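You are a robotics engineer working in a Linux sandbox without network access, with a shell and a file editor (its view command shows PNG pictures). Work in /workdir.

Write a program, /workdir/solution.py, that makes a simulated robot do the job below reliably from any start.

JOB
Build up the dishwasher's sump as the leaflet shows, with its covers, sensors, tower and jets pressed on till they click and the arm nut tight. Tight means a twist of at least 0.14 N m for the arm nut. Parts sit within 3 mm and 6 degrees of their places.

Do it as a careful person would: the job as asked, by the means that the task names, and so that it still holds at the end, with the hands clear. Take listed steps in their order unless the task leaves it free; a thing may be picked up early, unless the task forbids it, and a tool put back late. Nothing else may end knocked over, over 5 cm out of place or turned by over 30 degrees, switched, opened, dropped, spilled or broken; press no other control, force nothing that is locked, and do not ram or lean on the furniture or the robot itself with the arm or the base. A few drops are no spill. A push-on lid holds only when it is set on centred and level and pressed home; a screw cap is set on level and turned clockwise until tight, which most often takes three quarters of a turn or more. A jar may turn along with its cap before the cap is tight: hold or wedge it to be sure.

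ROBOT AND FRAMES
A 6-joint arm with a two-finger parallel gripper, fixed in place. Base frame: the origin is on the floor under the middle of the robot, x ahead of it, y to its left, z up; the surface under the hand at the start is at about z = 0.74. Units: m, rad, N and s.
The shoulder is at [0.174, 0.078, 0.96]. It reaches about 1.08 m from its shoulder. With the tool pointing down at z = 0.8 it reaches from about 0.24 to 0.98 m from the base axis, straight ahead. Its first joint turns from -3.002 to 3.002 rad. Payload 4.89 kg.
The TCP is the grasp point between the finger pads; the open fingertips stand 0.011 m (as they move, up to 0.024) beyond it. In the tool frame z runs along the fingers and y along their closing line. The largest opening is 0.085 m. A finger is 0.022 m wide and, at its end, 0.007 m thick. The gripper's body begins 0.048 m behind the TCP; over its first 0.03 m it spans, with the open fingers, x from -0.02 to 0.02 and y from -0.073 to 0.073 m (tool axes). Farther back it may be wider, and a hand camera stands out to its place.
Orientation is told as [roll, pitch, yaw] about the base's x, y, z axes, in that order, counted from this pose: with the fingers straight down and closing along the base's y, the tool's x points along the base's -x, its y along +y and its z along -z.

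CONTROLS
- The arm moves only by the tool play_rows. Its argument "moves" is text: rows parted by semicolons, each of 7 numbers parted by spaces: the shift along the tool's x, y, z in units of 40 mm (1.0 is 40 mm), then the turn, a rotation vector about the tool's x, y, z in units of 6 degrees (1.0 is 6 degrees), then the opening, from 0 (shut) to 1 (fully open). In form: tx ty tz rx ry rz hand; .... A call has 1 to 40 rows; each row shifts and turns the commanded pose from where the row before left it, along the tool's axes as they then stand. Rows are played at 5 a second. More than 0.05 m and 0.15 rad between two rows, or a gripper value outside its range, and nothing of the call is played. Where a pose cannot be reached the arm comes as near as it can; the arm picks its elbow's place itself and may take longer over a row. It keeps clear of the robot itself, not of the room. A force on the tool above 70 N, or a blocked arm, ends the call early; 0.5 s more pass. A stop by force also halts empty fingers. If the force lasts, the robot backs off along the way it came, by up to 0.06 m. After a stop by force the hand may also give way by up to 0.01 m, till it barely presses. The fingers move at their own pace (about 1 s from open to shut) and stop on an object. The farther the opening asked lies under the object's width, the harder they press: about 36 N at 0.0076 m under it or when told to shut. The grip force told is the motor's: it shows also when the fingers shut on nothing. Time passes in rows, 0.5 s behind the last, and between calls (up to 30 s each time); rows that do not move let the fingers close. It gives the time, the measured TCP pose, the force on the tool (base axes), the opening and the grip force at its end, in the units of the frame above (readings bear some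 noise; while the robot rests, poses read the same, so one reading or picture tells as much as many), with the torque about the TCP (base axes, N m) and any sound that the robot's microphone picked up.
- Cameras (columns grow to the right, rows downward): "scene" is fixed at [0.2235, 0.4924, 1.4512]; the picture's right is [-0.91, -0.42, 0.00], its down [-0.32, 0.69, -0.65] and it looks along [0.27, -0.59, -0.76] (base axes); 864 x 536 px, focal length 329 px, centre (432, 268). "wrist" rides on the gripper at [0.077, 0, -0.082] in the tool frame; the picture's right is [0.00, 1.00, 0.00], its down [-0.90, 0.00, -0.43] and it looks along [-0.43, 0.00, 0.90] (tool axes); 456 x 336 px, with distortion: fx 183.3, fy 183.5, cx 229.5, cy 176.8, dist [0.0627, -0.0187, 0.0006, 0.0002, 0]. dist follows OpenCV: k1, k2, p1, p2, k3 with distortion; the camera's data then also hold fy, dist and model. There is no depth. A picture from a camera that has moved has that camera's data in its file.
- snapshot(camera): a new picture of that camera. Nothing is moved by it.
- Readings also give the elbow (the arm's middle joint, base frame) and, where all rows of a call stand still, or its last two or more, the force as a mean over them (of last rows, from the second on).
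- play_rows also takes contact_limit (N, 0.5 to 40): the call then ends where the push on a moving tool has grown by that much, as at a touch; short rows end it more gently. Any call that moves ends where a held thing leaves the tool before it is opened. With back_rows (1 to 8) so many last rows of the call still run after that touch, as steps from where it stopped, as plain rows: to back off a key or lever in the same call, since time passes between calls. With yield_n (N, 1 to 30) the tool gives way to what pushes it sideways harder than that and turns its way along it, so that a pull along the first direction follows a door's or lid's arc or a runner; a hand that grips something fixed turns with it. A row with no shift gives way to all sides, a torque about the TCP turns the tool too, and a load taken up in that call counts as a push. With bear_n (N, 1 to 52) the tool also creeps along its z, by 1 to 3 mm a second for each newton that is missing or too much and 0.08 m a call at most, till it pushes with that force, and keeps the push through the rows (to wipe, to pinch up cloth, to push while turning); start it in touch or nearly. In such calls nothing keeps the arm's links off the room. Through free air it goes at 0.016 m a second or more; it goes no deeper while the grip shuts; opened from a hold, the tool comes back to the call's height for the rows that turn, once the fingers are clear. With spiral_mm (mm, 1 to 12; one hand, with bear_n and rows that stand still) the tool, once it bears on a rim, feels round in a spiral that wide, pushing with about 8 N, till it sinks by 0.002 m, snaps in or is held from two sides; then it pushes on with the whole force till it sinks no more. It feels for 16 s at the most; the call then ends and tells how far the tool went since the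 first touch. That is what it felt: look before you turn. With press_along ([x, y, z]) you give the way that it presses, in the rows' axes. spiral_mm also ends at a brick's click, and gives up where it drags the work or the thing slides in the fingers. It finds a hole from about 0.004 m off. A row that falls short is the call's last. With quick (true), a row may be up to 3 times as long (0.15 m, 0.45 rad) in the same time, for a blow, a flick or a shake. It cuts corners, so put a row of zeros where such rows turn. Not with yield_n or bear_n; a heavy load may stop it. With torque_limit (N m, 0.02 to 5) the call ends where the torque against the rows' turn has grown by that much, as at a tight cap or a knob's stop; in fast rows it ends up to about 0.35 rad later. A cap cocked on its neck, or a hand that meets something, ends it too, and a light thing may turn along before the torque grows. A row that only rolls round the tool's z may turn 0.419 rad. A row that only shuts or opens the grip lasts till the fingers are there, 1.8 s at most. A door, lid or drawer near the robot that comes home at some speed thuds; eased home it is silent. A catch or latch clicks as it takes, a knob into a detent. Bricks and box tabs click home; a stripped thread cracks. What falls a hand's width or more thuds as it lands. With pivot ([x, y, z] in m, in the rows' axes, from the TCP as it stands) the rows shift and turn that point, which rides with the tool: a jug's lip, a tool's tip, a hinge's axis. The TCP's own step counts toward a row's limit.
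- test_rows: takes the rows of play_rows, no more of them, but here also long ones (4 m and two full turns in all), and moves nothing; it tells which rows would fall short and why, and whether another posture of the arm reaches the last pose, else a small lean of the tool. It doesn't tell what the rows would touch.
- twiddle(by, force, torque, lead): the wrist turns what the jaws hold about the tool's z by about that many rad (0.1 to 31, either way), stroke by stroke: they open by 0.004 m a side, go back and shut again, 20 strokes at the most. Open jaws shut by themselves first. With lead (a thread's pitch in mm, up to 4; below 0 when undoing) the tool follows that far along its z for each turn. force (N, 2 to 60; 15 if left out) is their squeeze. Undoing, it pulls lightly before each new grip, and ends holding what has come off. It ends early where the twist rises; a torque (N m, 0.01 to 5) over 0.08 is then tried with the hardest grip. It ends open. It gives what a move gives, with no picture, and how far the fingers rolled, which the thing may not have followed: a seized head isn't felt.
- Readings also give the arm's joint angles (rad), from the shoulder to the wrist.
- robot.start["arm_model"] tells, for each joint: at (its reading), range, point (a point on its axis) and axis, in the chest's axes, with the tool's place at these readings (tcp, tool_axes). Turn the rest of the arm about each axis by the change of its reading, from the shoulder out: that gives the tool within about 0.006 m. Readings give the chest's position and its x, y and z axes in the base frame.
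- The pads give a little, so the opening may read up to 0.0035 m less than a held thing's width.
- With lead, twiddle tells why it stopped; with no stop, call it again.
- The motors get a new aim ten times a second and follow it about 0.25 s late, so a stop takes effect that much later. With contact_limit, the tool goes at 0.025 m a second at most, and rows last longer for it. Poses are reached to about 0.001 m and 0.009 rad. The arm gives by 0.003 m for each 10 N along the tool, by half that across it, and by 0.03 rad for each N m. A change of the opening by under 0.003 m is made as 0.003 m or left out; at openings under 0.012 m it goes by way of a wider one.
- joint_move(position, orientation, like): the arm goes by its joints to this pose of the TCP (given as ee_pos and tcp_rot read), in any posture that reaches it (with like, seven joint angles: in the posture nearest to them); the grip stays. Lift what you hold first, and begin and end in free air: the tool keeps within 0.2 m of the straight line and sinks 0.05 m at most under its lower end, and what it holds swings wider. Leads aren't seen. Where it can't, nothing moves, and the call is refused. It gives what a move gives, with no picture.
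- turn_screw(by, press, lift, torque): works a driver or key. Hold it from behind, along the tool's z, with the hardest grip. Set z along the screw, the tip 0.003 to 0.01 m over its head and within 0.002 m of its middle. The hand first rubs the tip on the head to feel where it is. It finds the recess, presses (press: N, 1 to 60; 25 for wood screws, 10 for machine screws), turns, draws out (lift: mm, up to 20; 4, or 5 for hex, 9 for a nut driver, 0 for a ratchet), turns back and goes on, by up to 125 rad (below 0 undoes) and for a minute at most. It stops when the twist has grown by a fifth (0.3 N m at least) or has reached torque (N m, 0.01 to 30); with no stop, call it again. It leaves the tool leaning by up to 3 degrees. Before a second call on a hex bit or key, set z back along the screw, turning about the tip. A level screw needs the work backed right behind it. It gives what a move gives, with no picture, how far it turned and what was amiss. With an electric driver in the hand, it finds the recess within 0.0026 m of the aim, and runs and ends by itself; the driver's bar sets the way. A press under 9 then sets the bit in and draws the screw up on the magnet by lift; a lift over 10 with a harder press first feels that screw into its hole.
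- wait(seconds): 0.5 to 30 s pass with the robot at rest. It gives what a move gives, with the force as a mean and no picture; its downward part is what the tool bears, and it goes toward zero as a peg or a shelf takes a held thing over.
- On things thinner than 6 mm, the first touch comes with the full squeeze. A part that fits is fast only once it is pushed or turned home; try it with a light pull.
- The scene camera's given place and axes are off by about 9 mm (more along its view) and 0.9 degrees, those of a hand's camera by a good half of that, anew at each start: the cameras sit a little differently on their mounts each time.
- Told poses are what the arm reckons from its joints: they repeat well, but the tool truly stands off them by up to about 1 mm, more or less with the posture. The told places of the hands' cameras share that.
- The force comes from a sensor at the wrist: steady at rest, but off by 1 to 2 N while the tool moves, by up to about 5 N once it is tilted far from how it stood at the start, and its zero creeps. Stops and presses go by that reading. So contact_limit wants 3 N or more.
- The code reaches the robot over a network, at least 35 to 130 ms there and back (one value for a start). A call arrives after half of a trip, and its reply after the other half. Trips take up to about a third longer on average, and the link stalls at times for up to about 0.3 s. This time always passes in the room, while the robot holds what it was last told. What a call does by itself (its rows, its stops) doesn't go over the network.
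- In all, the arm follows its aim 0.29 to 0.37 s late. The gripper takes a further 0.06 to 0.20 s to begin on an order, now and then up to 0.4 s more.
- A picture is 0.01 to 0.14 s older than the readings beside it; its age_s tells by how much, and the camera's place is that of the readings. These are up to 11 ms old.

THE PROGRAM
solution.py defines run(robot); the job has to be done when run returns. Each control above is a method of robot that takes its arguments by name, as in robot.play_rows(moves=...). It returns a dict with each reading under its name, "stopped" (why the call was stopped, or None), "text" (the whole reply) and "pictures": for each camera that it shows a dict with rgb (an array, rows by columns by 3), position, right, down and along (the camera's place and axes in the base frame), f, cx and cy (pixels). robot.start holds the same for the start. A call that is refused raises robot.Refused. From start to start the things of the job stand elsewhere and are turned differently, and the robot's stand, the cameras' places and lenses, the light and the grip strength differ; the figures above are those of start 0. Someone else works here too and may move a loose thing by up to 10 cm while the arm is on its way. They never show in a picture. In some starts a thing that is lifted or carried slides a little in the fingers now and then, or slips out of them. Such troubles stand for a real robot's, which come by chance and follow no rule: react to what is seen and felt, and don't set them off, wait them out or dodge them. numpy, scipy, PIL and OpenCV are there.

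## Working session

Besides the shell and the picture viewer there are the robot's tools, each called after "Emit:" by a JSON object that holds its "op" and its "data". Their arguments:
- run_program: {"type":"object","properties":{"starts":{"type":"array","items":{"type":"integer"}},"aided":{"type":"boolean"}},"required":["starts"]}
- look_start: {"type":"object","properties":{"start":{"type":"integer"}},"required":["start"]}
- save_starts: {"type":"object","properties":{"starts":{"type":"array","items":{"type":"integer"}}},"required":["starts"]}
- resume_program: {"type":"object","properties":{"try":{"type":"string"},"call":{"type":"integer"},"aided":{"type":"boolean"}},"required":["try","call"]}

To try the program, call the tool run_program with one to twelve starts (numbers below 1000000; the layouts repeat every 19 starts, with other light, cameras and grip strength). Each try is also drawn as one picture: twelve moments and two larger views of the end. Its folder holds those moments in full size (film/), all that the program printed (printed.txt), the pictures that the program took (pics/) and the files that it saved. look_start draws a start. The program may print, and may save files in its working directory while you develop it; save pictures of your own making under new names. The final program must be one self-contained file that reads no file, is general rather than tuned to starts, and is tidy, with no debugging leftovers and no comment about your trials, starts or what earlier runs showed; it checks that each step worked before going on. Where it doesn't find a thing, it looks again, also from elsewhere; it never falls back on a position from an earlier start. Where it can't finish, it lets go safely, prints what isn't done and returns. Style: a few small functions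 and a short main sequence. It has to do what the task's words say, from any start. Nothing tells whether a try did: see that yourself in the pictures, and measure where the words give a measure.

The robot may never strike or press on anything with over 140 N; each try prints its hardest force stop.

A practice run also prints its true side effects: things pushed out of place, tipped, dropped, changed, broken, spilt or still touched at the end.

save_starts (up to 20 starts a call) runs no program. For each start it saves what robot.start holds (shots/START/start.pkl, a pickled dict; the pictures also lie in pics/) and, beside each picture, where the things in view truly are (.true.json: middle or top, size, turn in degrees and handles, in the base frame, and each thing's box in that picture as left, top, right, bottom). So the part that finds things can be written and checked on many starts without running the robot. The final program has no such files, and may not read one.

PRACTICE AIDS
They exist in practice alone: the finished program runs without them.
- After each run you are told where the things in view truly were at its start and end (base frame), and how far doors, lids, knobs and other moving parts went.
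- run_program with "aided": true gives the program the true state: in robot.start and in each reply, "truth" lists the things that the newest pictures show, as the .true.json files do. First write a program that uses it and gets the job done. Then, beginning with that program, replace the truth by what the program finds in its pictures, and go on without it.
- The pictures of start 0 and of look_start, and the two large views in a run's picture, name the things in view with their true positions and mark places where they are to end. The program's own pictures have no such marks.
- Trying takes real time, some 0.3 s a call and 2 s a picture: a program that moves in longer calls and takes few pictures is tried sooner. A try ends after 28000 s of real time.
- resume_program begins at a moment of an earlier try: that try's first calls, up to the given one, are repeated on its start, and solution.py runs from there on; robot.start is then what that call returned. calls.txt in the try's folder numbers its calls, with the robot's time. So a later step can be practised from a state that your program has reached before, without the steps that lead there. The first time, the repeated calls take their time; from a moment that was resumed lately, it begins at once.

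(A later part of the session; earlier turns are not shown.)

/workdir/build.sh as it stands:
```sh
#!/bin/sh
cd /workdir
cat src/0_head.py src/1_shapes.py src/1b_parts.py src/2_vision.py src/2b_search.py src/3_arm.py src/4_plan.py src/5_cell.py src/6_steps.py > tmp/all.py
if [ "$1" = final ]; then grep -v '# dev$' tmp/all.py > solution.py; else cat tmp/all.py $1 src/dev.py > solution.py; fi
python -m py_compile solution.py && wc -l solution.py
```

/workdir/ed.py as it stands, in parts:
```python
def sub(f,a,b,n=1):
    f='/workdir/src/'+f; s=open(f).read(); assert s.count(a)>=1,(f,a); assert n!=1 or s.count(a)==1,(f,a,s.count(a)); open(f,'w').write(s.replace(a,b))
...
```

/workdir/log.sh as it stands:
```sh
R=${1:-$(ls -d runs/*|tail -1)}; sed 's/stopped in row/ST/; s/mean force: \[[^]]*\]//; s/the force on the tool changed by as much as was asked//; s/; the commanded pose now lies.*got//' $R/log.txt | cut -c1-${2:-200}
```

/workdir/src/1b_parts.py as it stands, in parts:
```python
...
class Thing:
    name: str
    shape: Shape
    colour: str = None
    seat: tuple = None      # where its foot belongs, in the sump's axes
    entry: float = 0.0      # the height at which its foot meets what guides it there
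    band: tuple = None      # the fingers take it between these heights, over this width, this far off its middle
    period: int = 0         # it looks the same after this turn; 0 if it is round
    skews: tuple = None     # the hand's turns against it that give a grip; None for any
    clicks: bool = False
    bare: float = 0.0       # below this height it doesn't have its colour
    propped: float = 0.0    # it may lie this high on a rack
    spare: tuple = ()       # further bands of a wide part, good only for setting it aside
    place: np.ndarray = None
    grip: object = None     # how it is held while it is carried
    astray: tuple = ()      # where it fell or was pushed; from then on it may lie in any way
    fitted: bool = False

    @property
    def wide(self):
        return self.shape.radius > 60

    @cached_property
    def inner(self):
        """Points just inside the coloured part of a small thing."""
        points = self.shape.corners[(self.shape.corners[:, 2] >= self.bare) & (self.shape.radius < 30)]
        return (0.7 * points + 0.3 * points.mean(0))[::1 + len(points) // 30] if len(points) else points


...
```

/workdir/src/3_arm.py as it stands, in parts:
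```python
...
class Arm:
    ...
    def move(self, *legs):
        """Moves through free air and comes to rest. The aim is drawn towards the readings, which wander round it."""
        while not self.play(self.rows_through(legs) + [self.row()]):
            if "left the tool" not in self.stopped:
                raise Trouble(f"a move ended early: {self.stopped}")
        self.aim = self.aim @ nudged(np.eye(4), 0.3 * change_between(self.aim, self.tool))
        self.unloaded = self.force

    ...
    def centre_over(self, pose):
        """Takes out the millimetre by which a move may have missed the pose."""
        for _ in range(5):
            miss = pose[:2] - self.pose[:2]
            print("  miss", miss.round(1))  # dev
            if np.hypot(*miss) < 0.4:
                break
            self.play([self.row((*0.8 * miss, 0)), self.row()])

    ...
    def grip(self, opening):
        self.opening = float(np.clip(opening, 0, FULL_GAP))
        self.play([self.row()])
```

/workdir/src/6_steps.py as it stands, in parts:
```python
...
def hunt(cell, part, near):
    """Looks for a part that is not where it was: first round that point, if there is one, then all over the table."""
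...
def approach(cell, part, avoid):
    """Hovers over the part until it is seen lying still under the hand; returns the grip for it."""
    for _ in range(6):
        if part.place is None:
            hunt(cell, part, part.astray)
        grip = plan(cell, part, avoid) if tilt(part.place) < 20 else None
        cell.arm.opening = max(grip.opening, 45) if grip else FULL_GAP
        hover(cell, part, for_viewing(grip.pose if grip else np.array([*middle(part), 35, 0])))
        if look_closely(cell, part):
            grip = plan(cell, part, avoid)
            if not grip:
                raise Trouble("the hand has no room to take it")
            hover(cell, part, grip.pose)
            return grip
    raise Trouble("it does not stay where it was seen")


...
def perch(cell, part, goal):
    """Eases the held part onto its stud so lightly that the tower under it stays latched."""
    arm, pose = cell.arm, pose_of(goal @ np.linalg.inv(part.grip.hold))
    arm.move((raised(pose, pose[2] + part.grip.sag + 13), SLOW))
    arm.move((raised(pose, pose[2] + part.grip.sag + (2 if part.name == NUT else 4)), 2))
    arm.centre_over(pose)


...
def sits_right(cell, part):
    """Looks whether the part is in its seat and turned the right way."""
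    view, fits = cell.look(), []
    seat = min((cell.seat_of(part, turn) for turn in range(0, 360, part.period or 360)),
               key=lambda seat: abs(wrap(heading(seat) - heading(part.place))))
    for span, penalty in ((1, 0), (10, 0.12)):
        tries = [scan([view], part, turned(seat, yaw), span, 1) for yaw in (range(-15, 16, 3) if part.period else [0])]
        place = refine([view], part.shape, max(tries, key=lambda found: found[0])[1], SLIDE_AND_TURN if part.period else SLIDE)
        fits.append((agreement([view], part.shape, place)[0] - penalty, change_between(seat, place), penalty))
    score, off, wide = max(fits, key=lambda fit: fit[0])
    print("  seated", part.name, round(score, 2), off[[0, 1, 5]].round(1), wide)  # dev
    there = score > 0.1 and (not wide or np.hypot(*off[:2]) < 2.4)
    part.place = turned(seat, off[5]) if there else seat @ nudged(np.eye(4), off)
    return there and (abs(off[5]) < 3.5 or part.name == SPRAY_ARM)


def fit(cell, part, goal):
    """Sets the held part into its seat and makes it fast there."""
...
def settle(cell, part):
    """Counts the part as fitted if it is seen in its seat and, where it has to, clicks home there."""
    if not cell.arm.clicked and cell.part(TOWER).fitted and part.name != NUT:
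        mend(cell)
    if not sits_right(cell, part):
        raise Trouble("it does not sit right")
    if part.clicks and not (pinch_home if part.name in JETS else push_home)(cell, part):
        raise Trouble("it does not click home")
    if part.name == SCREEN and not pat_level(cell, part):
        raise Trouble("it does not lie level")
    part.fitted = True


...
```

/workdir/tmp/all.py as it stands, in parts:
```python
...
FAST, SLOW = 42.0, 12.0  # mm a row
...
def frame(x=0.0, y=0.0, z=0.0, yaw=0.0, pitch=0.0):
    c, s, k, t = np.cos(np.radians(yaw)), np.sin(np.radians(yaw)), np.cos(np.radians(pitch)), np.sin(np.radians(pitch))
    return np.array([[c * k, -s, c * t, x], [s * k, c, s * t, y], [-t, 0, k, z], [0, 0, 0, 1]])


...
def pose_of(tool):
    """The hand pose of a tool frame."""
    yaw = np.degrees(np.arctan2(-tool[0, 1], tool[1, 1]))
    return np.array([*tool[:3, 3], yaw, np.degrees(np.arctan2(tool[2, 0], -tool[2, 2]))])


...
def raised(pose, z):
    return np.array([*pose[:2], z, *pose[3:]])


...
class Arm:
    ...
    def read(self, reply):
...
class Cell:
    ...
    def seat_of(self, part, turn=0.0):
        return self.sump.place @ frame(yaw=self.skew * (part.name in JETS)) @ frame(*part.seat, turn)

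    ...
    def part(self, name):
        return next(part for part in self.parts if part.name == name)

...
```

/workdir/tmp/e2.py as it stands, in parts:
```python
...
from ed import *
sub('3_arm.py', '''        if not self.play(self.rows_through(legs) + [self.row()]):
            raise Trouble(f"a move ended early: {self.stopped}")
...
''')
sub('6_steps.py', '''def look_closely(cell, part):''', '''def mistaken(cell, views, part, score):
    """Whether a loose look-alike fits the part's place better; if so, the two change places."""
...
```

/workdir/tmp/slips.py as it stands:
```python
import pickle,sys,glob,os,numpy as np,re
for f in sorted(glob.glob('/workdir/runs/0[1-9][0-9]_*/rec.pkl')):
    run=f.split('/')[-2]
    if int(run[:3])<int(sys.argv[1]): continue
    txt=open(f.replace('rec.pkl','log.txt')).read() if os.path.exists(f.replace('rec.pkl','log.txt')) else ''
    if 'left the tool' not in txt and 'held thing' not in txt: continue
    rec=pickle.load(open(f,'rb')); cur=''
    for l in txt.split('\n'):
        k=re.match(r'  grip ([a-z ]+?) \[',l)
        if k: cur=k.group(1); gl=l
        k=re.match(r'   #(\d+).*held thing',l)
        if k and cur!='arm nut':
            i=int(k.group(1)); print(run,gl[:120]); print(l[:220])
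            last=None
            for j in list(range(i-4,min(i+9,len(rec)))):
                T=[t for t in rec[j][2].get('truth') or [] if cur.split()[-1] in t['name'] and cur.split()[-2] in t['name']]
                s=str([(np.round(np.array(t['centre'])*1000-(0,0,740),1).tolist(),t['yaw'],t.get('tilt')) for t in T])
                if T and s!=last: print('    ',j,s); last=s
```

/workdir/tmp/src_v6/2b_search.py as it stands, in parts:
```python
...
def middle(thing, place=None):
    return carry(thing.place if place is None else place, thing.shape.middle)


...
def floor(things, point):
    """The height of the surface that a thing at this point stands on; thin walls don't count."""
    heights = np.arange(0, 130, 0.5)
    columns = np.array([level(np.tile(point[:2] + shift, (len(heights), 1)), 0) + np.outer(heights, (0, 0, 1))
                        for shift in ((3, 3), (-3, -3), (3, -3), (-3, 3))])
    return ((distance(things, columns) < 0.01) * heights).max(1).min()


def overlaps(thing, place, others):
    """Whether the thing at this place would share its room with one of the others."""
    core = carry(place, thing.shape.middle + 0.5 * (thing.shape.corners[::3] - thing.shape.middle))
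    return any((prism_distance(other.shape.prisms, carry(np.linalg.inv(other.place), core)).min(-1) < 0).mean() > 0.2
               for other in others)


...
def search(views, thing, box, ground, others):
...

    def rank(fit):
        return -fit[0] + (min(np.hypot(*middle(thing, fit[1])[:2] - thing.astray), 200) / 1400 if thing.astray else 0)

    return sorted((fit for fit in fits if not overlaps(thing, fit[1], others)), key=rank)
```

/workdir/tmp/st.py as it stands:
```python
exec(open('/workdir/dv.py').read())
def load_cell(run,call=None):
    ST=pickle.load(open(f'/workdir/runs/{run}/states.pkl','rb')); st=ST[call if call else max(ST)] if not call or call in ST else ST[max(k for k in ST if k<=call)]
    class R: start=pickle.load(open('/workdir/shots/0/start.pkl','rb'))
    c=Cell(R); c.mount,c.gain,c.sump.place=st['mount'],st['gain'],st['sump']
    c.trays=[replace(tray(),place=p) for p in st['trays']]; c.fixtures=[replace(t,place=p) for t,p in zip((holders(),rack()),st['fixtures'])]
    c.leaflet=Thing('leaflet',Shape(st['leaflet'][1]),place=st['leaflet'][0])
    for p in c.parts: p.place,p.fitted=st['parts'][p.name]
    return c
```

View /workdir/tmp/a.png

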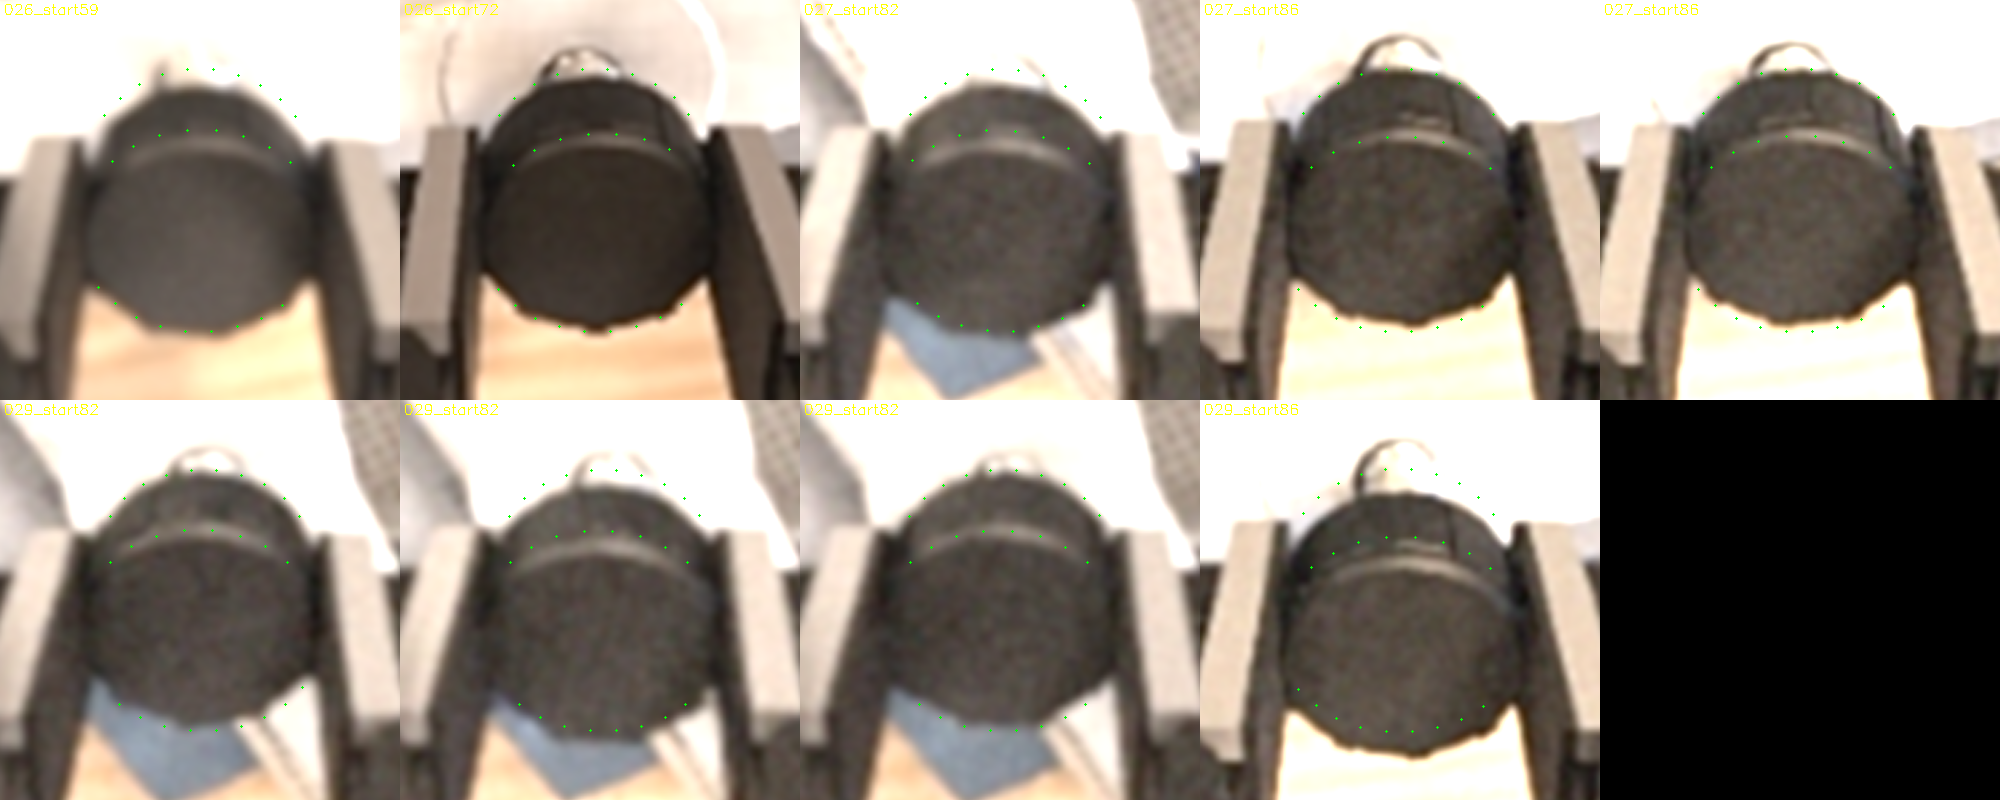

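```bash
cd /workdir; for s in 87 54 39 91; do echo "=== $s"; ./log.sh runs/029_start$s 170 | sed -n '/X provoke/,/grip arm bearing/p' | grep -v "snapshot" | cut -c1-190 | head -75; done
```

```text
=== 87
  X provoke 2
   #55 t127 w572 play n2  p(684.5 411.2 148.6) y173 l40 F[0.2, -0.2, -2.1] T0.030 g67.0/39 
   #56 t130 w588 play n19 {'contact_limit': 5} p(684.8 411.2 110.7) y173 l40 F[-0.3, -0.1, -1.0] T0.040 g67.0/40 ST 13: ; the commanded pose now lies on the r
  lowered flat screen (0, 0) 5 33.2
   #57 t132 w600 play n9 {'contact_limit': 8} p(684.9 411.0 105.1) y173 l40 F[-0.1, -0.6, -1.3] T0.050 g67.3/40 ST 5: ; the commanded pose now lies on the ro
  lowered flat screen (0, 0) 8 27.6
   #58 t133 w612 play n8 {'contact_limit': 12} p(684.4 411.0 103.0) y174 l40 F[-0.6, -0.6, -0.6] T0.010 g67.3/39 ST 5: ; the commanded pose now lies on the ro
  lowered flat screen (0, 0) 12 25.5
   #59 t134 w620 play n3  p(683.3 411.4 105.7) y173 l40 F[-0.1, -0.4, -2.2] T0.060 g67.3/40 
   #60 t136 w630 play n8 {'contact_limit': 5} p(682.2 411.2 102.2) y173 l40 F[0.2, -0.4, -0.6] T0.030 g67.3/40 ST 4: ; the commanded pose now lies on the ro
  lowered flat screen (1.7, 0) 5 24.7
   #61 t137 w641 play n7 {'contact_limit': 8} p(682.2 411.1 102.1) y173 l40 F[-0.3, -0.3, 0.1] T0.020 g67.3/40 ST 4: ; the commanded pose now lies on the ro
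  lowered flat screen (1.7, 0) 8 24.6
   #62 t139 w653 play n7 {'contact_limit': 12} p(682.2 411.2 100.7) y173 l40 F[-0.3, 0.0, -2.1] T-0.010 g67.3/39 ST 4: ; the commanded pose now lies on the ro
  lowered flat screen (1.7, 0) 12 23.2
   #63 t140 w663 play n3  p(684.0 410.6 104.2) y173 l40 F[-7.6, -1.2, -1.2] T-0.480 g67.3/40 
   #64 t142 w674 play n8 {'contact_limit': 5} p(684.7 411.0 102.3) y173 l40 F[-3.3, -0.3, -1.2] T-0.140 g67.3/39 ST 4: ; the commanded pose now lies on the ro
  lowered flat screen (-1.7, 0) 5 24.8
   #65 t143 w685 play n7 {'contact_limit': 8} p(685.4 410.8 101.2) y173 l40 F[-1.2, 0.0, -1.8] T-0.050 g67.0/40 ST 4: ; the commanded pose now lies on the ro
  lowered flat screen (-1.7, 0) 8 23.7
   #66 t144 w698 play n7 {'contact_limit': 12} p(685.5 410.8 100.3) y174 l40 F[1.0, -0.1, -0.1] T0.050 g67.0/40 ST 4: ; the commanded pose now lies on the ro
  lowered flat screen (-1.7, 0) 12 22.8
   #67 t146 w709 play n3  p(685.0 410.1 103.3) y174 l40 F[0.9, 2.7, -2.5] T0.040 g67.0/40 
   #68 t147 w720 play n8 {'contact_limit': 5} p(684.9 410.3 101.7) y174 l40 F[2.0, 2.5, -2.7] T0.150 g67.0/40 ST 4: ; the commanded pose now lies on the ro
  lowered flat screen (0, 1.6) 5 24.2
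   #69 t149 w732 play n7 {'contact_limit': 8} p(684.9 410.7 100.3) y174 l40 F[1.8, 2.5, 0.0] T0.150 g67.0/40 ST 5: ; the commanded pose now lies on the ro
  lowered flat screen (0, 1.6) 8 22.8
   #70 t150 w746 play n7 {'contact_limit': 12} p(684.7 410.6 99.8) y174 l41 F[1.2, 2.1, 0.2] T0.130 g67.0/40 ST 5: ; the commanded pose now lies on the ro
  lowered flat screen (0, 1.6) 12 22.3
   #71 t152 w757 play n3  p(686.0 411.3 102.9) y173 l40 F[0.5, -4.4, -4.2] T0.110 g67.0/40 
   #72 t153 w768 play n7 {'contact_limit': 5} p(685.8 411.3 102.0) y173 l40 F[0.1, -3.8, -2.5] T0.080 g67.0/40 ST 4: ; the commanded pose now lies on the ro
  lowered flat screen (0, -1.6) 5 24.5
   #73 t155 w781 play n7 {'contact_limit': 8} p(685.5 411.4 100.2) y174 l40 F[0.1, -5.2, -1.8] T0.100 g67.0/40 ST 4: ; the commanded pose now lies on the ro
  lowered flat screen (0, -1.6) 8 22.7
   #74 t156 w793 play n7 {'contact_limit': 12} p(685.3 411.5 99.2) y175 l40 F[0.0, -4.5, -1.7] T0.070 g67.0/39 ST 5: ; the commanded pose now lies on the ro
  lowered flat screen (0, -1.6) 12 21.7
   #75 t158 w803 play n3  p(683.8 411.1 102.7) y174 l41 F[8.6, -0.6, -3.2] T0.670 g67.0/40 
   #76 t159 w814 play n7 {'contact_limit': 5} p(684.0 411.2 103.3) y174 l41 F[0.5, -0.4, -2.0] T0.050 g67.0/40 ST 3: ; the commanded pose now lies on the ro
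  lowered flat screen (3.4, 0) 5 25.8
   #77 t160 w824 play n8 {'contact_limit': 8} p(684.0 411.4 99.8) y175 l41 F[0.0, -0.5, 0.6] T0.070 g67.0/40 ST 5: ; the commanded pose now lies on the ro
  lowered flat screen (3.4, 0) 8 22.3
   #78 t162 w836 play n7 {'contact_limit': 12} p(683.9 410.6 97.3) y175 l41 F[0.0, -1.9, -3.0] T0.050 g67.0/40 ST 5: ; the commanded pose now lies on the ro
  lowered flat screen (3.4, 0) 12 19.8
   #79 t163 w846 play n3  p(689.8 410.2 102.1) y174 l40 F[-6.0, -2.7, -1.9] T-0.280 g67.0/40 
   #80 t165 w855 play n7 {'contact_limit': 5} p(689.8 410.4 99.3) y174 l40 F[0.2, -0.4, -2.2] T0.050 g67.0/40 ST 4: ; the commanded pose now lies on the ro
  lowered flat screen (-3.4, 0) 5 21.8
   #81 t166 w866 play n7 {'contact_limit': 8} p(689.9 410.3 97.4) y175 l41 F[-0.2, -1.2, -0.6] T0.040 g67.0/40 ST 4: ; the commanded pose now lies on the ro
  lowered flat screen (-3.4, 0) 8 19.9
   #82 t168 w878 play n6 {'contact_limit': 12} p(690.0 410.3 96.9) y175 l41 F[-0.1, -1.0, -0.5] T0.050 g67.0/40 ST 5: ; the commanded pose now lies on the ro
  lowered flat screen (-3.4, 0) 12 19.4
   #83 t169 w887 play n3  p(685.5 410.7 99.1) y175 l41 F[11.1, -3.5, -2.1] T0.900 g67.0/40 
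   #84 t171 w900 play n6 {'contact_limit': 5} p(683.4 411.5 79.1) y175 l41 F[9.7, -2.9, 1.8] T0.790 g67.0/40 
  lowered flat screen (5, 0) 5 1.6
   #85 t173 w911 play n1  p(683.3 411.5 79.0) y175 l41 F[0.3, -0.4, -1.0] T0.060 g74.9/0 
   #86 t175 w917 play n4  p(683.6 412.0 109.1) y175 l41 F[0.1, -0.5, -1.9] T0.060 g74.9/0 
  seated flat screen 0.45 [-0.2 -1.9  0.9] 0
  X before [('fine ', [684.0, 411.0, 45.0], 0), ('flat ', [680.0, 378.0, 62.0], 0)]
   #89 t184 w952 play n40  p(672.6 305.1 125.2) y-95 l-0 F[0.2, 0.1, -0.4] T0.000 g0.0/33 
   #90 t185 w955 play n1  p(672.6 305.1 125.5) y-95 l-0 F[0.4, 0.3, -0.5] T0.010 g0.0/33 
   #91 t188 w971 play n13 {'contact_limit': 4} p(672.8 305.2 81.1) y-95 l-0 F[0.2, 0.5, 0.2] T0.030 g0.0/30 ST 13: ; the commanded pose now lies on the r
  patted 4 0.1 [-0.2  0.2  0.7] 5.3
   #92 t190 w979 play n5  p(672.6 304.9 155.1) y-95 l-0 F[0.5, 0.1, -0.9] T-0.010 g0.0/32 
  X after True [('fine ', [684.0, 411.0, 45.0], 0), ('flat ', [680.0, 378.0, 62.0], 0), ('spray', [675.0, 335.0, 76.0], 0)]
   #94 t196 w997 play n21  p(666.9 629.5 45.0) y-90 l-0 F[0.0, 0.3, 0.0] T0.020 g45.4/0 
  close arm bearing 0.7 [667.1 628.8   4. ] -0.0 0 shift [ 0.1 -0.5  0. ]
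  grip arm bearing [667.1 628.8  28.2 -90.    0. ] 39 True [675. 336. 112. -83.   0.] [ 0.   0.  24.2] 0
=== 54
  X provoke 0
   #93 t177 w798 play n2  p(713.9 410.3 148.5) y180 l40 F[1.0, -1.4, -0.3] T0.080 g66.8/48 
   #94 t180 w816 play n19 {'contact_limit': 5} p(714.3 410.9 109.0) y180 l40 F[0.4, -0.2, 0.9] T0.010 g66.8/48 ST 13: ; the commanded pose now lies on the r
  lowered flat screen (0, 0) 5 31.8
   #95 t183 w833 play n9 {'contact_limit': 8} p(714.5 410.7 78.2) y179 l40 F[-0.8, -0.7, 0.6] T-0.040 g66.8/47 
  lowered flat screen (0, 0) 8 1.0
   #96 t184 w839 play n1  p(714.7 410.8 78.1) y179 l40 F[1.5, -1.6, 0.4] T0.090 g74.0/0 
   #97 t186 w844 play n4  p(715.2 411.0 108.2) y179 l40 F[1.2, -1.5, -0.2] T0.070 g74.0/0 
  seated flat screen 0.57 [0.9 0.  0.2] 0
  X before [('fine ', [717.0, 411.0, 45.0], 0), ('flat ', [718.0, 378.0, 62.0], 0)]
   #100 t194 w881 play n40  p(715.0 304.7 136.2) y-91 l-0 F[0.6, -0.3, 0.0] T0.020 g0.0/39 
   #101 t196 w885 play n2  p(715.1 304.7 125.7) y-91 l-0 F[0.7, -0.7, -0.3] T0.020 g0.0/39 
   #102 t199 w898 play n13 {'contact_limit': 4} p(715.4 304.7 80.1) y-91 l-0 F[0.3, 0.2, 0.0] T0.010 g0.0/38 
  patted 4 -0.9 [-0.4  0.9  0.3] 5.3
   #103 t201 w905 play n5  p(715.3 304.9 155.8) y-91 l-0 F[0.8, -0.3, -0.4] T0.000 g0.0/39 
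  X after True [('fine ', [717.0, 411.0, 45.0], 0), ('flat ', [718.0, 378.0, 62.0], 0)]
   #105 t205 w921 play n18  p(665.1 532.5 58.4) y-90 l0 F[0.6, -0.3, 0.4] T0.020 g45.2/0 
  close arm bearing 0.73 [665.  532.1   4. ] -0.0 0 shift [-0.1 -0.7  0. ]
  grip arm bearing [665.  532.1  28.2 -90.    0. ] 39 True [715. 336. 112. -91.   0.] [ 0.   0.  24.2] 0
=== 39
  X provoke 2
   #58 t124 w500 play n5  p(724.4 355.0 184.0) y21 l-30 F[-2.3, -2.1, -1.4] T0.070 g66.8/36 
   #59 t126 w506 play n4  p(724.6 355.2 149.4) y21 l-30 F[-2.4, -1.4, -1.1] T0.030 g66.8/36 
   #60 t130 w527 play n19 {'contact_limit': 5} p(724.7 354.9 79.8) y21 l-30 F[-1.9, -1.8, -0.4] T0.060 g66.8/36 
  lowered flat screen (0, 0) 5 1.6
   #61 t131 w533 play n1  p(724.7 355.0 80.0) y21 l-30 F[-2.3, -1.0, -0.6] T0.050 g74.9/0 heard: pop
   #62 t133 w540 play n4  p(724.9 354.6 108.8) y21 l-30 F[-2.5, -1.6, -0.5] T0.020 g74.9/0 heard: snap
  seated flat screen 0.35 [ 0.5  1.9 -0.1] 0
  X before [('fine ', [735.0, 360.0, 45.0], 0), ('flat ', [738.0, 326.0, 62.0], 0), ('spray', [742.0, 283.0, 77.0], 0)]
   #65 t137 w557 play n18  p(745.4 253.4 126.1) y96 l-0 F[-0.2, 0.3, 1.3] T0.020 g0.0/29 
   #66 t141 w570 play n13 {'contact_limit': 4} p(745.1 253.2 81.9) y96 l-0 F[0.2, 0.1, 1.7] T0.030 g0.0/26 ST 13: ; the commanded pose now lies on the r
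  patted 4 0.9 [ 0.4 -0.2  0.4] 5.3
   #67 t143 w578 play n5  p(745.1 253.0 155.5) y96 l0 F[0.2, -0.3, 0.1] T0.000 g0.0/28 
  X after True [('fine ', [735.0, 360.0, 45.0], 0), ('flat ', [739.0, 326.0, 62.0], 0), ('spray', [742.0, 283.0, 77.0], 0)]
   #69 t144 w585 play n4  p(743.2 284.1 158.2) y96 l0 F[0.0, 0.4, 0.5] T0.010 g0.0/28 
   #70 t146 w593 play n6 {'contact_limit': 5.0} p(742.8 283.8 145.5) y96 l0 F[0.4, 0.6, 2.4] T0.020 g0.0/28 ST 6: ; the commanded pose now lies on the ro
   #71 t147 w601 play n3  p(742.8 283.8 145.4) y96 l0 F[-2.0, 0.3, 11.4] T0.020 g0.0/26 
   #72 t149 w610 play n3  p(742.7 283.7 145.4) y96 l0 F[-1.9, 1.4, 20.6] T0.010 g0.0/26 
   #73 t150 w619 play n3  p(742.6 283.8 145.3) y96 l0 F[-2.4, -0.7, 30.0] T0.020 g0.0/26 
   #74 t151 w627 play n3  p(742.5 283.7 145.3) y96 l0 F[-2.1, 0.5, 39.0] T0.010 g0.0/26 
   #75 t153 w636 play n3  p(742.5 283.7 145.3) y96 l0 F[-4.7, -0.1, 48.6] T0.010 g0.0/26 
   #76 t154 w644 play n3  p(742.5 283.7 145.3) y96 l0 F[-5.6, -0.4, 52.3] T0.010 g0.0/26 
   #77 t155 w653 play n3  p(742.5 283.7 145.4) y96 l0 F[3.5, 1.7, 15.6] T0.030 g0.0/26 
  pushed spray tower 1.0 False
   #78 t157 w660 play n3  p(743.0 283.7 155.7) y96 l0 F[-0.2, -0.2, 0.8] T0.010 g0.0/28 
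   #79 t162 w675 play n21  p(717.8 597.1 45.5) y90 l0 F[-0.1, -0.2, 1.0] T0.000 g45.2/0 
  close arm bearing 0.67 [718.6 597.8   4. ] -0.0 0 shift [-0.4  0.8  0. ]
  grip arm bearing [718.6 597.8  28.2  90.    0. ] 39 True [743. 284. 112.  80.   0.] [ 0.   0.  24.2] 0
=== 91
  X provoke 0
   #55 t119 w476 play n4  p(666.9 365.4 171.9) y16 l-20 F[1.6, 0.3, -0.9] T0.040 g66.7/42 
   #56 t120 w481 play n3  p(666.3 364.7 148.5) y16 l-20 F[1.1, 0.5, -0.4] T0.030 g66.7/42 
   #57 t124 w497 play n19 {'contact_limit': 5} p(667.1 364.7 109.1) y16 l-20 F[1.5, 0.6, -0.9] T0.030 g66.7/42 ST 13: ; the commanded pose now lies on the r
  lowered flat screen (0, 0) 5 31.5
   #58 t125 w506 play n9 {'contact_limit': 8} p(667.8 364.9 107.3) y16 l-20 F[1.6, 0.6, -0.6] T0.040 g66.7/42 ST 4: ; the commanded pose now lies on the ro
  lowered flat screen (0, 0) 8 29.7
   #59 t127 w516 play n8 {'contact_limit': 12} p(667.8 365.6 105.4) y17 l-20 F[1.8, 1.5, -1.4] T0.070 g66.7/42 ST 5: ; the commanded pose now lies on the ro
  lowered flat screen (0, 0) 12 27.8
   #60 t128 w523 play n3  p(669.3 365.6 109.0) y16 l-20 F[1.1, -0.1, -0.8] T0.060 g66.7/42 
   #61 t130 w530 play n9 {'contact_limit': 5} p(668.9 365.3 106.9) y16 l-20 F[1.0, 0.7, 0.5] T0.020 g66.7/42 ST 4: ; the commanded pose now lies on the ro
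  lowered flat screen (1.7, 0) 5 29.3
   #62 t131 w540 play n8 {'contact_limit': 8} p(667.9 365.8 104.0) y16 l-20 F[0.3, 1.5, 1.1] T-0.010 g66.7/42 ST 4: ; the commanded pose now lies on the ro
  lowered flat screen (1.7, 0) 8 26.4
   #63 t133 w551 play n8 {'contact_limit': 12} p(669.2 366.0 101.3) y16 l-20 F[-0.4, 3.3, 1.9] T-0.080 g66.7/42 ST 5: ; the commanded pose now lies on the ro
  lowered flat screen (1.7, 0) 12 23.7
   #64 t134 w560 play n3  p(666.5 365.6 104.1) y17 l-20 F[4.8, 4.0, -1.2] T0.290 g66.7/42 
   #65 t136 w570 play n8 {'contact_limit': 5} p(665.3 365.6 99.9) y17 l-21 F[1.8, 4.6, -1.1] T0.070 g66.7/41 ST 4: ; the commanded pose now lies on the ro
  lowered flat screen (-1.7, 0) 5 22.3
   #66 t138 w582 play n7 {'contact_limit': 8} p(664.6 365.2 91.5) y16 l-20 F[-0.7, 3.1, -0.7] T-0.070 g66.7/42 ST 6: ; the commanded pose now lies on the ro
  lowered flat screen (-1.7, 0) 8 13.9
   #67 t139 w593 play n5 {'contact_limit': 12} p(664.7 365.4 89.3) y15 l-20 F[-0.7, 3.6, 0.3] T-0.110 g66.7/41 ST 5: ; the commanded pose now lies on the ro
  lowered flat screen (-1.7, 0) 12 11.7
   #68 t141 w602 play n3  p(664.9 365.5 91.7) y15 l-20 F[-2.6, 2.0, -0.5] T-0.250 g66.7/42 
   #69 t142 w611 play n5 {'contact_limit': 5} p(665.3 365.8 89.7) y15 l-20 F[-2.0, -0.1, 2.1] T-0.230 g66.7/42 ST 4: ; the commanded pose now lies on the ro
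  lowered flat screen (0, 1.6) 5 12.1
   #70 t144 w620 play n4 {'contact_limit': 8} p(665.2 365.6 88.8) y16 l-20 F[-2.7, 2.5, -0.3] T-0.220 g66.7/42 ST 4: ; the commanded pose now lies on the ro
  lowered flat screen (0, 1.6) 8 11.2
   #71 t145 w630 play n4 {'contact_limit': 12} p(665.3 365.8 88.3) y16 l-20 F[-2.0, 0.7, 1.3] T-0.210 g66.7/42 ST 4: ; the commanded pose now lies on the ro
  lowered flat screen (0, 1.6) 12 10.7
   #72 t147 w644 play n1  p(665.5 365.9 88.1) y16 l-20 F[1.3, 1.8, -0.6] T0.040 g74.5/0 
   #73 t149 w652 play n4  p(665.5 365.5 116.2) y16 l-20 F[1.7, 0.5, -0.5] T0.030 g74.9/0 
  seated flat screen 0.25 [-1.8  1.1 -3.2] 0
  X before [('fine ', [669.0, 366.0, 45.0], 0), ('flat ', [667.0, 332.0, 72.0], 7)]
   #76 t154 w671 play n18  p(666.4 258.5 125.5) y90 l0 F[0.3, -0.1, 0.1] T0.000 g0.0/31 
   #77 t157 w685 play n13 {'contact_limit': 4} p(666.4 258.7 81.1) y90 l0 F[-0.7, -0.1, 2.7] T0.030 g0.0/32 
  patted 4 0.1 [-1.   0.   2.6] 4.9
   #78 t159 w693 play n5  p(665.8 259.1 155.7) y90 l0 F[-0.3, 0.0, -0.2] T0.000 g0.0/31 
  X after True [('fine ', [668.0, 366.0, 45.0], 0), ('flat ', [669.0, 333.0, 62.0], 0)]
   #80 t164 w711 play n22  p(641.7 600.3 46.4) y90 l-0 F[0.3, 0.1, 0.5] T0.020 g45.2/0 
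  close arm bearing 0.74 [641.9 601.3   4. ] -0.0 0 shift [-0.   0.8  0. ]
  grip arm bearing [641.9 601.3  28.2  90.    0. ] 39 True [669. 290. 112.  91.   0.] [ 0.   0.  24.2] 0
```

```bash
cd /workdir; cat > tmp/seat.py <<'E'
import re,glob,collections,numpy as np
D=collections.defaultdict(list)
for d in sorted(glob.glob('runs/02[1-9]_start*')):
    try: L=open(d+'/log.txt').read()
    except: continue
    for m in re.finditer(r'seated (\D+) (\S+) \[(.*?)\] (\S+)\n(.*)',L):
        o=np.array(m.group(3).split(),float); D[m.group(1)].append((np.hypot(*o[:2]),float(m.group(2)),float(m.group(4)),d[5:],'not sit' in m.group(5),o[2]))
for k,v in D.items():
    ok=[x for x in v if not x[4]]
    print(k,len(v),'rejected',len(v)-len(ok),'score min %.2f med %.2f'%(min(x[1] for x in ok),np.median([x[1] for x in ok])),'top',[(round(x[0],1),x[1],x[3]) for x in sorted(ok)[-3:]])
E
python tmp/seat.py | sed 's/np.float64//g'; python tmp/slips.py 21 | tail -40
```

```text
flood float 35 rejected 0 score min 0.51 med 0.56 top [((0.9), 0.57, '025_start67'), ((0.9), 0.6, '021_start41'), ((0.9), 0.54, '021_start42')]
drain rotor 35 rejected 0 score min 0.41 med 0.46 top [((0.9), 0.42, '021_start42'), ((1.0), 0.42, '027_start87'), ((1.5), 0.48, '025_start61')]
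check valve 35 rejected 0 score min 0.35 med 0.39 top [((0.9), 0.37, '027_start86'), ((0.9), 0.4, '025_start64'), ((1.3), 0.35, '027_start82')]
diverter gear 34 rejected 0 score min 0.17 med 0.23 top [((1.5), 0.33, '021_start54'), ((1.5), 0.22, '027_start87'), ((1.7), 0.18, '021_start49')]
diverter disc 37 rejected 3 score min 0.42 med 0.51 top [((0.9), 0.52, '021_start49'), ((1.0), 0.56, '025_start67'), ((1.1), 0.49, '021_start45')]
fine filter 56 rejected 0 score min 0.25 med 0.34 top [((1.9), 0.36, '021_start45'), ((2.1), 0.35, '028_start54'), ((2.3), 0.3, '027_start82')]
flat screen 56 rejected 0 score min 0.18 med 0.48 top [((2.0), 0.35, '029_start39'), ((2.1), 0.25, '029_start91'), ((2.2), 0.29, '028_start42')]
coarse filter 34 rejected 0 score min 0.44 med 0.54 top [((1.4), 0.47, '025_start63'), ((1.4), 0.49, '021_start47'), ((1.9), 0.44, '025_start65')]
arm bearing 67 rejected 0 score min 0.18 med 0.31 top [((1.6), 0.45, '025_start69'), ((1.7), 0.25, '021_start47'), ((1.7), 0.34, '027_start89')]
spray arm 67 rejected 0 score min 0.32 med 0.45 top [((1.3), 0.46, '025_start64'), ((1.4), 0.54, '027_start89'), ((1.7), 0.49, '027_start82')]
arm nut 72 rejected 3 score min 0.25 med 0.40 top [((1.4), 0.43, '029_start91'), ((3.4), 0.25, '029_start82'), ((3.4), 0.3, '023_start49')]
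first end jet 31 rejected 0 score min 0.47 med 0.56 top [((1.8), 0.53, '021_start45'), ((1.8), 0.53, '027_start84'), ((2.1), 0.57, '027_start88')]
second end jet 31 rejected 0 score min 0.47 med 0.56 top [((2.1), 0.55, '021_start41'), ((2.1), 0.57, '021_start53'), ((2.1), 0.65, '027_start86')]
spray tower 38 rejected 0 score min 0.39 med 0.45 top [((0.8), 0.43, '025_start67'), ((0.8), 0.45, '026_start59'), ((0.9), 0.4, '025_start70')]
valve cap 9 rejected 1 score min 0.42 med 0.54 top [((1.3), 0.57, '025_start57'), ((1.5), 0.49, '021_start54'), ((1.8), 0.46, '027_start84')]
heat probe 6 rejected 0 score min 0.24 med 0.29 top [((1.1), 0.27, '025_start64'), ((1.2), 0.24, '027_start91'), ((2.3), 0.47, '027_start83')]
float stop 8 rejected 0 score min 0.37 med 0.47 top [((1.2), 0.47, '025_start57'), ((1.4), 0.5, '021_start53'), ((1.6), 0.37, '025_start64')]
drain cover 4 rejected 0 score min 0.58 med 0.60 top [((0.9), 0.58, '027_start88'), ((0.9), 0.59, '025_start65'), ((1.5), 0.61, '025_start61')]
soil sensor 8 rejected 0 score min 0.50 med 0.55 top [((1.4), 0.57, '025_start65'), ((1.5), 0.58, '027_start91'), ((1.7), 0.52, '025_start69')]
026_start79   grip arm bearing [659.2 546.5  28.2   0.    0. ] 39 True [698. 240. 112.   4.   0.] [ 0.   0.  24.2] 0
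   #52 t98 w382 play n14  p(685.0 341.8 156.7) y3 l-0 F[0.2, 0.1, 0.3] T0.000 g19.2/0 heard: thud | stopped in row 11: the held thing left the tool; the commanded pose is now the measured one
     48 [([658.0, 547.0, 7.0], 106.0, 0)]
     52 [([689.0, 384.0, 8.0], -13.0, 24)]
027_start82   grip spray arm [754.6 668.4  27.7   1.1 -20. ] 57 True [664. 280. 118.  13. -20.] [ 3.3  0.  24. ] 0
   #259 t476 w2322 play n18  p(749.8 663.2 171.3) y1 l-20 F[0.4, 0.6, 0.3] T-0.030 g32.0/0 stopped in row 7: the held thing left the tool; the commanded pose is now the measured one
     255 [([760.0, 668.0, 15.0], 0.0, 0)]
     259 [([760.0, 675.0, 15.0], 0.0, 0)]
```

```bash
cd /workdir; ./log.sh runs/027_start86 230 | sed -n '/hold arm nut/,/X spin/p' | grep -v "^   #" | cut -c1-330 | head -60; cat tmp/hu.py
```

```text
  hold arm nut 0.28 0.28 0 0
  sump 0.4 [ 0.2 -0.1] -0.02
  seated arm nut 0.06 [-0.8 11.   0. ] 0.12
arm nut: it does not sit right
  close arm nut 0.09 [690.  343.  115.4] 9.9 84 shift [ 15.7  13.2 -11.9]
  identify arm nut [(0.49, [712.0, 392.0, 50.0], 103), (0.52, [553.0, 251.0, 18.0], 162), (0.52, [553.0, 251.0, 18.0], 162), (0.31, [641.0, 283.0, 113.0], 103)]
  close arm nut 0.25 [708.6 399.3  30. ] -0.0 69 shift [ -4.    7.7 -15.7]
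  identify arm nut [(0.34, [612.0, 390.0, 57.0], 101), (0.31, [652.0, 278.0, 35.0], 90)]
  close arm nut 0.38 [625.7 376.3  61.3] -179.2 115 shift [ -1.1 -13.1   3. ]
  identify arm nut [(0.39, [630.0, 418.0, 53.0], 116), (0.37, [629.0, 373.0, 54.0], 114), (0.38, [630.0, 425.0, 53.0], 116), (0.38, [638.0, 434.0, 38.0], 116), (0.35, [608.0, 360.0, 32.0], 74), (0.31, [602.0, 408.0, 52.0], 74), (0
  close arm nut 0.3 [624.  431.   29.2] -121.2 29 shift [ -1.2  10.1 -13.7]
  identify arm nut [(0.39, [631.0, 385.0, 50.0], 114), (0.38, [624.0, 383.0, 66.0], 114), (0.35, [638.0, 430.0, 35.0], 115), (0.36, [608.0, 352.0, 33.0], 75), (0.3, [624.0, 431.0, 29.0], 29), (0.31, [632.0, 451.0, 11.0], 87), (0.3
  close arm nut 0.39 [631.7 379.3  49.1] -178.8 114 shift [ 0.5 -6.1 -0.9]
  identify arm nut [(0.37, [608.0, 351.0, 32.0], 75), (0.44, [686.0, 246.0, 27.0], 30), (0.39, [639.0, 281.0, 45.0], 116), (0.34, [609.0, 350.0, 30.0], 75), (0.33, [624.0, 430.0, 30.0], 60), (0.32, [626.0, 427.0, 21.0], 17), (0.3,
  close arm nut 0.36 [632.7 365.5  47. ] 177.5 115 shift [10.2 15.   9.6]
  identify arm nut [(0.36, [633.0, 366.0, 45.0], 115), (0.37, [634.0, 377.0, 45.0], 115), (0.35, [632.0, 369.0, 49.0], 115), (0.35, [633.0, 369.0, 47.0], 115), (0.36, [637.0, 424.0, 41.0], 118), (0.36, [636.0, 429.0, 43.0], 118), 
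arm nut: it does not stay where it was seen
  close arm nut 0.28 [609.9 352.2  23.7] 2.8 76 shift [ -9.2 -13.5 -16.6]
  identify arm nut [(0.42, [684.0, 251.0, 34.0], 36), (0.43, [691.0, 247.0, 25.0], 35), (0.33, [607.0, 358.0, 37.0], 77), (0.31, [608.0, 360.0, 32.0], 77), (0.32, [608.0, 421.0, 35.0], 76), (0.33, [630.0, 285.0, 63.0], 119)]
  close arm nut 0.23 [669.3 234.4  19.4] 81.3 104 shift [ -9.1  -9.9 -23.1]
  identify arm nut [(0.52, [554.0, 252.0, 20.0], 162), (0.46, [627.0, 315.0, 69.0], 94), (0.46, [628.0, 379.0, 55.0], 93), (0.34, [630.0, 345.0, 39.0], 95)]
  close arm nut 0.46 [552.7 251.8  19.8] 28.1 160 shift [-0.5  0.   0.2]
  grip arm nut [541.8 264.5  25.4 -42.9 -45. ] 36 False [482. 238.  29. -45.  60.] [-7.9  0.  15.5] 90
  close arm nut 0.44 [476.9 245.2  16.2] 123.7 91 shift [2.3 1.5 1.3]
  identify arm nut [(0.44, [477.0, 245.0, 16.0], 91), (0.44, [477.0, 245.0, 16.0], 91), (0.52, [584.0, 349.0, 37.0], 30), (0.36, [617.0, 342.0, 32.0], 89), (0.34, [624.0, 299.0, 35.0], 151), (0.32, [619.0, 265.0, 35.0], 90)]
  grip arm nut [462.4 267.   26.2 -56.4 -45. ] 43 False [478. 243.  26. -45.  46.] [-11.5   0.   25.5] 0
  close arm nut 0.38 [470.9 250.7   0. ] -45.0 0 shift [0.6 0.6 0. ]
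  identify arm nut [(0.39, [471.0, 250.0, 0.0], 0), (0.39, [471.0, 250.0, 0.0], 0), (0.39, [471.0, 250.0, 0.0], 0), (0.35, [574.0, 336.0, 24.0], 34), (0.34, [580.0, 339.0, 38.0], 146)]
  grip arm nut [470.6 250.3  26.3  15.    0. ] 43 True [671. 330. 147. 165.   0.] [ 0.   0.  26.3] 0
  hold arm nut 0.31 0.42 1 1
  sump 0.4 [0.1 0.5] -0.13
  seated arm nut 0.42 [-0.3 -0.8  0. ] 0
  X spin 119.2 [-2.1 -2.4  7.5] 6 False
exec(open('/workdir/tmp/st.py').read())
assert np.allclose(rolled(30),nudged(np.eye(4),np.array([0,0,0,30.,0,0])))
def load(i):
    for d in pickle.load(open(f'/workdir/tmp/drops{i}.pkl','rb')):
        c=load_cell(d['run'],d['calls'][0]); d['cell']=c; d['views']=[mkview(s,c.mount,c.gain) for s in d['snaps']]; d['part']=c.part(d['name']); d['part'].place=None; d['part'].astray=tuple(d['near'][:2])
        yield d
        d.clear()
if __name__=='__main__':
    names=sys.argv[2:]
    for d in load(int(sys.argv[1])):
        P=d['part']; cell=d['cell']; t0=time.time(); near=d['near']
        if names and not any(n in P.name for n in names): continue
        with contextlib.redirect_stdout(io.StringIO()) as o:
            ok=cell.identify(d['views'][:2],P,np.clip([near[:2]-170,near[:2]+170],*cell.box()),0)
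        sc=re.findall(r'\((0\.\d+)',o.getvalue())[:2]
        if not d['truth']: print(d['run'][9:],P.name,'gone',sc,flush=True); continue
        c,yaw,tl=d['truth']
        if not ok: print(d['run'][9:],P.name,'NONE',np.round(c-near)[:2],tl,flush=True); continue
        err=lambda p:np.linalg.norm(carry(p,np.array([0,0,P.shape.height/2]))-c)
        e=err(P.place); s='%s %s %s e%.0f T%.0f/%.0f z%.0f %.0fs'%(d['run'][9:],P.name,','.join(sc),e,tilt(P.place),tl,c[2],time.time()-t0)
        if e<25:
            sc,p=best_fit(d['views'][2:],P,frame(*middle(P),heading(P.place)),cell.ground(),12,enough=0.7)
            s+=' > %.2f e%.0f T%.0f'%(sc,err(p),tilt(p))+('' if err(p)<4 and min(abs(tilt(p)-tl),abs(180-tilt(p)-tl)+99*(P.name not in('flood float','arm bearing','fine filter')))<9 else ' BAD')
            P.place=p; t0=time.time(); g=plan(cell,P,[])
            s+=' | '+(('y%.0f l%.0f w%.0f >T%.0f l%.0f %s'%(g.pose[3],g.pose[4],g.width,tilt(g.goal),pose_of(g.goal@np.linalg.inv(g.hold))[4],'home'*g.home)) if g else 'NOPLAN')+' %.0fs'%(time.time()-t0)
        else: s+=' MISS '+str(np.round(c-near)[:2])
        print(s,flush=True)
```

```bash
cd /workdir; (for i in 0 1 2; do python tmp/hu.py $i cap gear nut fine & done; wait) 2>&1 | cut -c1-200
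```

```text
19 valve cap 0.5,0.5 e162 T0/90 z20 35s MISS [ 10. -82.]
24 arm nut gone ['0.42', '0.41']
19 fine filter 0.29,0.28 e157 T102/180 z28 43s MISS [-62.  33.]
21 arm nut gone ['0.48', '0.48']
20 arm nut gone ['0.4', '0.39']
36 fine filter 0.4,0.38 e3 T176/6 z35 45s > 0.36 e2 T8 | y75 l0 w58 >T0 l8  0s
26 valve cap 0.67,0.67 e1 T0/180 z10 26s > 0.64 e1 T0 BAD | y0 l0 w32 >T0 l0 home 0s
36 valve cap 0.52,0.52 e1 T0/0 z14 24s > 0.49 e1 T0 | y-60 l0 w32 >T0 l0 home 1s
26 fine filter 0.43,0.36 e1 T0/0 z45 34s > 0.44 e1 T0 | y0 l0 w58 >T0 l0 home 0s
28 arm nut gone ['0.57', '0.57']
34 fine filter 0.3,0.3 e270 T20/90 z33 21s MISS [ 85. 197.]
34 valve cap 0.48,0.48 e1 T90/90 z20 16s > 0.52 e1 T90 | y0 l-35 w32 >T0 l55 home 1s
```

```bash
cd /workdir; cp -r src tmp/src_v7; cat > tmp/e.py <<'E'
from ed import *
sub('3_arm.py','''            if np.hypot(*miss) < 0.4:
''','''            if np.hypot(*miss) < 0.4 or self.popped or self.clicked:
''')
sub('6_steps.py','''(not wide or np.hypot(*off[:2]) < 2.4)''','''np.hypot(*off[:2]) < (2.4 if wide else 2.9)''')
sub('1b_parts.py','''    fitted: bool = False
''','''    bias: tuple = (0, 0)    # it is set this far beside its stud, once it has tipped off to the other side
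    fitted: bool = False
''')
sub('6_steps.py','''    arm, pose = cell.arm, pose_of(goal @ np.linalg.inv(part.grip.hold))
    arm.move((raised(pose, pose[2] + part.grip.sag + 13), SLOW))''','''    arm, pose = cell.arm, pose_of(frame(*part.bias) @ goal @ np.linalg.inv(part.grip.hold))
    arm.move((raised(pose, pose[2] + part.grip.sag + 13), SLOW))''')
sub('6_steps.py','''    if not sits_right(cell, part):
        raise''','''    if not sits_right(cell, part):
        away = (part.place - cell.seat_of(part))[:2, 3]
        part.bias = tuple(0.7 * np.array(part.bias) - 0.6 * away / max(np.hypot(*away), 1))
        raise''')
sub('2b_search.py','''    def rank(fit):
        return -fit[0] + (min(np.hypot(*middle(thing, fit[1])[:2] - thing.astray), 200) / 1400 if thing.astray else 0)

    return sorted((fit for fit in fits if not overlaps(thing, fit[1], others)), key=rank)
''','''    def doubt(point):
        """A thing is seldom far from where it went astray, and shadows on the sump look much like a dark one."""
        shadowy = thing.colour in ("dark", "black") and floor(ground, point) > 5
        return min(np.hypot(*point[:2] - thing.astray), 200) / 1400 + 0.1 * shadowy if thing.astray else 0

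    fits = [fit for fit in fits if not overlaps(thing, fit[1], others)]
    return sorted(fits, key=lambda fit: doubt(middle(thing, fit[1])) - fit[0])
''')
sub('6_steps.py','''    for _ in range(6):
        if part.place is None:
            hunt(cell, part, part.astray)
''','''    for attempt in range(9):
        if part.place is None or attempt == 5:
            hunt(cell, part, part.astray if attempt < 5 else ())
''')
E
python tmp/e.py; sed -i 's/if not d\[.truth.\]: print(d\[.run.\]\[9:\],P.name,.gone.,sc,flush=True); continue/if not d["truth"]: print(d["run"][9:],P.name,"gone",sc,ok and (middle(P)-cell.sump.place[:3,3]).round(),ok and round(tilt(P.place)),near.round(),flush=True); continue/; s/s+=. MISS .+str(np.round(c-near)\[:2\])/s+=" MISS "+str(np.round(c-near)[:2])+str((middle(P)-cell.sump.place[:3,3]).round())+str((c-cell.sump.place[:3,3]).round())/' tmp/hu.py;  (for i in 0 1 2; do python tmp/hu.py $i cap gear nut fine & done; wait) 2>&1 | cut -c1-200
```

```text
19 valve cap 0.46,0.5 e1 T90/90 z20 31s > 0.44 e1 T90 | y-33 l-40 w32 >T0 l50 home 0s
19 fine filter 0.29,0.24 e157 T102/180 z28 35s MISS [-62.  33.][ 61. 140.  30.][-47. 255.  28.]
24 arm nut gone ['0.42', '0.41'] [-53.  95.  42.] 109 [646. 348. 162.]
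21 arm nut gone ['0.48', '0.48'] [-29. 149.  12.] 160 [608. 350. 150.]
20 arm nut gone ['0.4', '0.39'] [-50.  71.  38.] 111 [719. 364. 160.]
36 fine filter 0.4,0.38 e3 T176/6 z35 37s > 0.36 e2 T8 | y75 l0 w58 >T0 l8  0s
26 valve cap 0.67,0.67 e1 T0/180 z10 19s > 0.64 e1 T0 BAD | y0 l0 w32 >T0 l0 home 0s
26 fine filter 0.43,0.4 e1 T0/0 z45 28s > 0.44 e1 T0 | y0 l0 w58 >T0 l0 home 0s
36 valve cap 0.52,0.52 e1 T0/0 z14 20s > 0.49 e1 T0 | y-60 l0 w32 >T0 l0 home 0s
28 arm nut gone ['0.57', '0.57'] [-82. 200.  12.] 0 [720. 354. 150.]
34 fine filter 0.36,0.3 e84 T131/90 z33 18s MISS [ 85. 197.][142. 254.  42.][101. 327.  33.]
34 valve cap 0.48,0.48 e1 T90/90 z20 16s > 0.52 e1 T90 | y0 l-35 w32 >T0 l55 home 1s
```

```bash
cd /workdir; ./build.sh; python -c "import ast;ast.parse(open('solution.py').read())"; wc -l solution.py; df -h /workdir | tail -1; du -sh runs
```

```text
1788 solution.py
1788 solution.py
/dev/vda        252G  6.6G   75G   9% /
5.0G	runs
```

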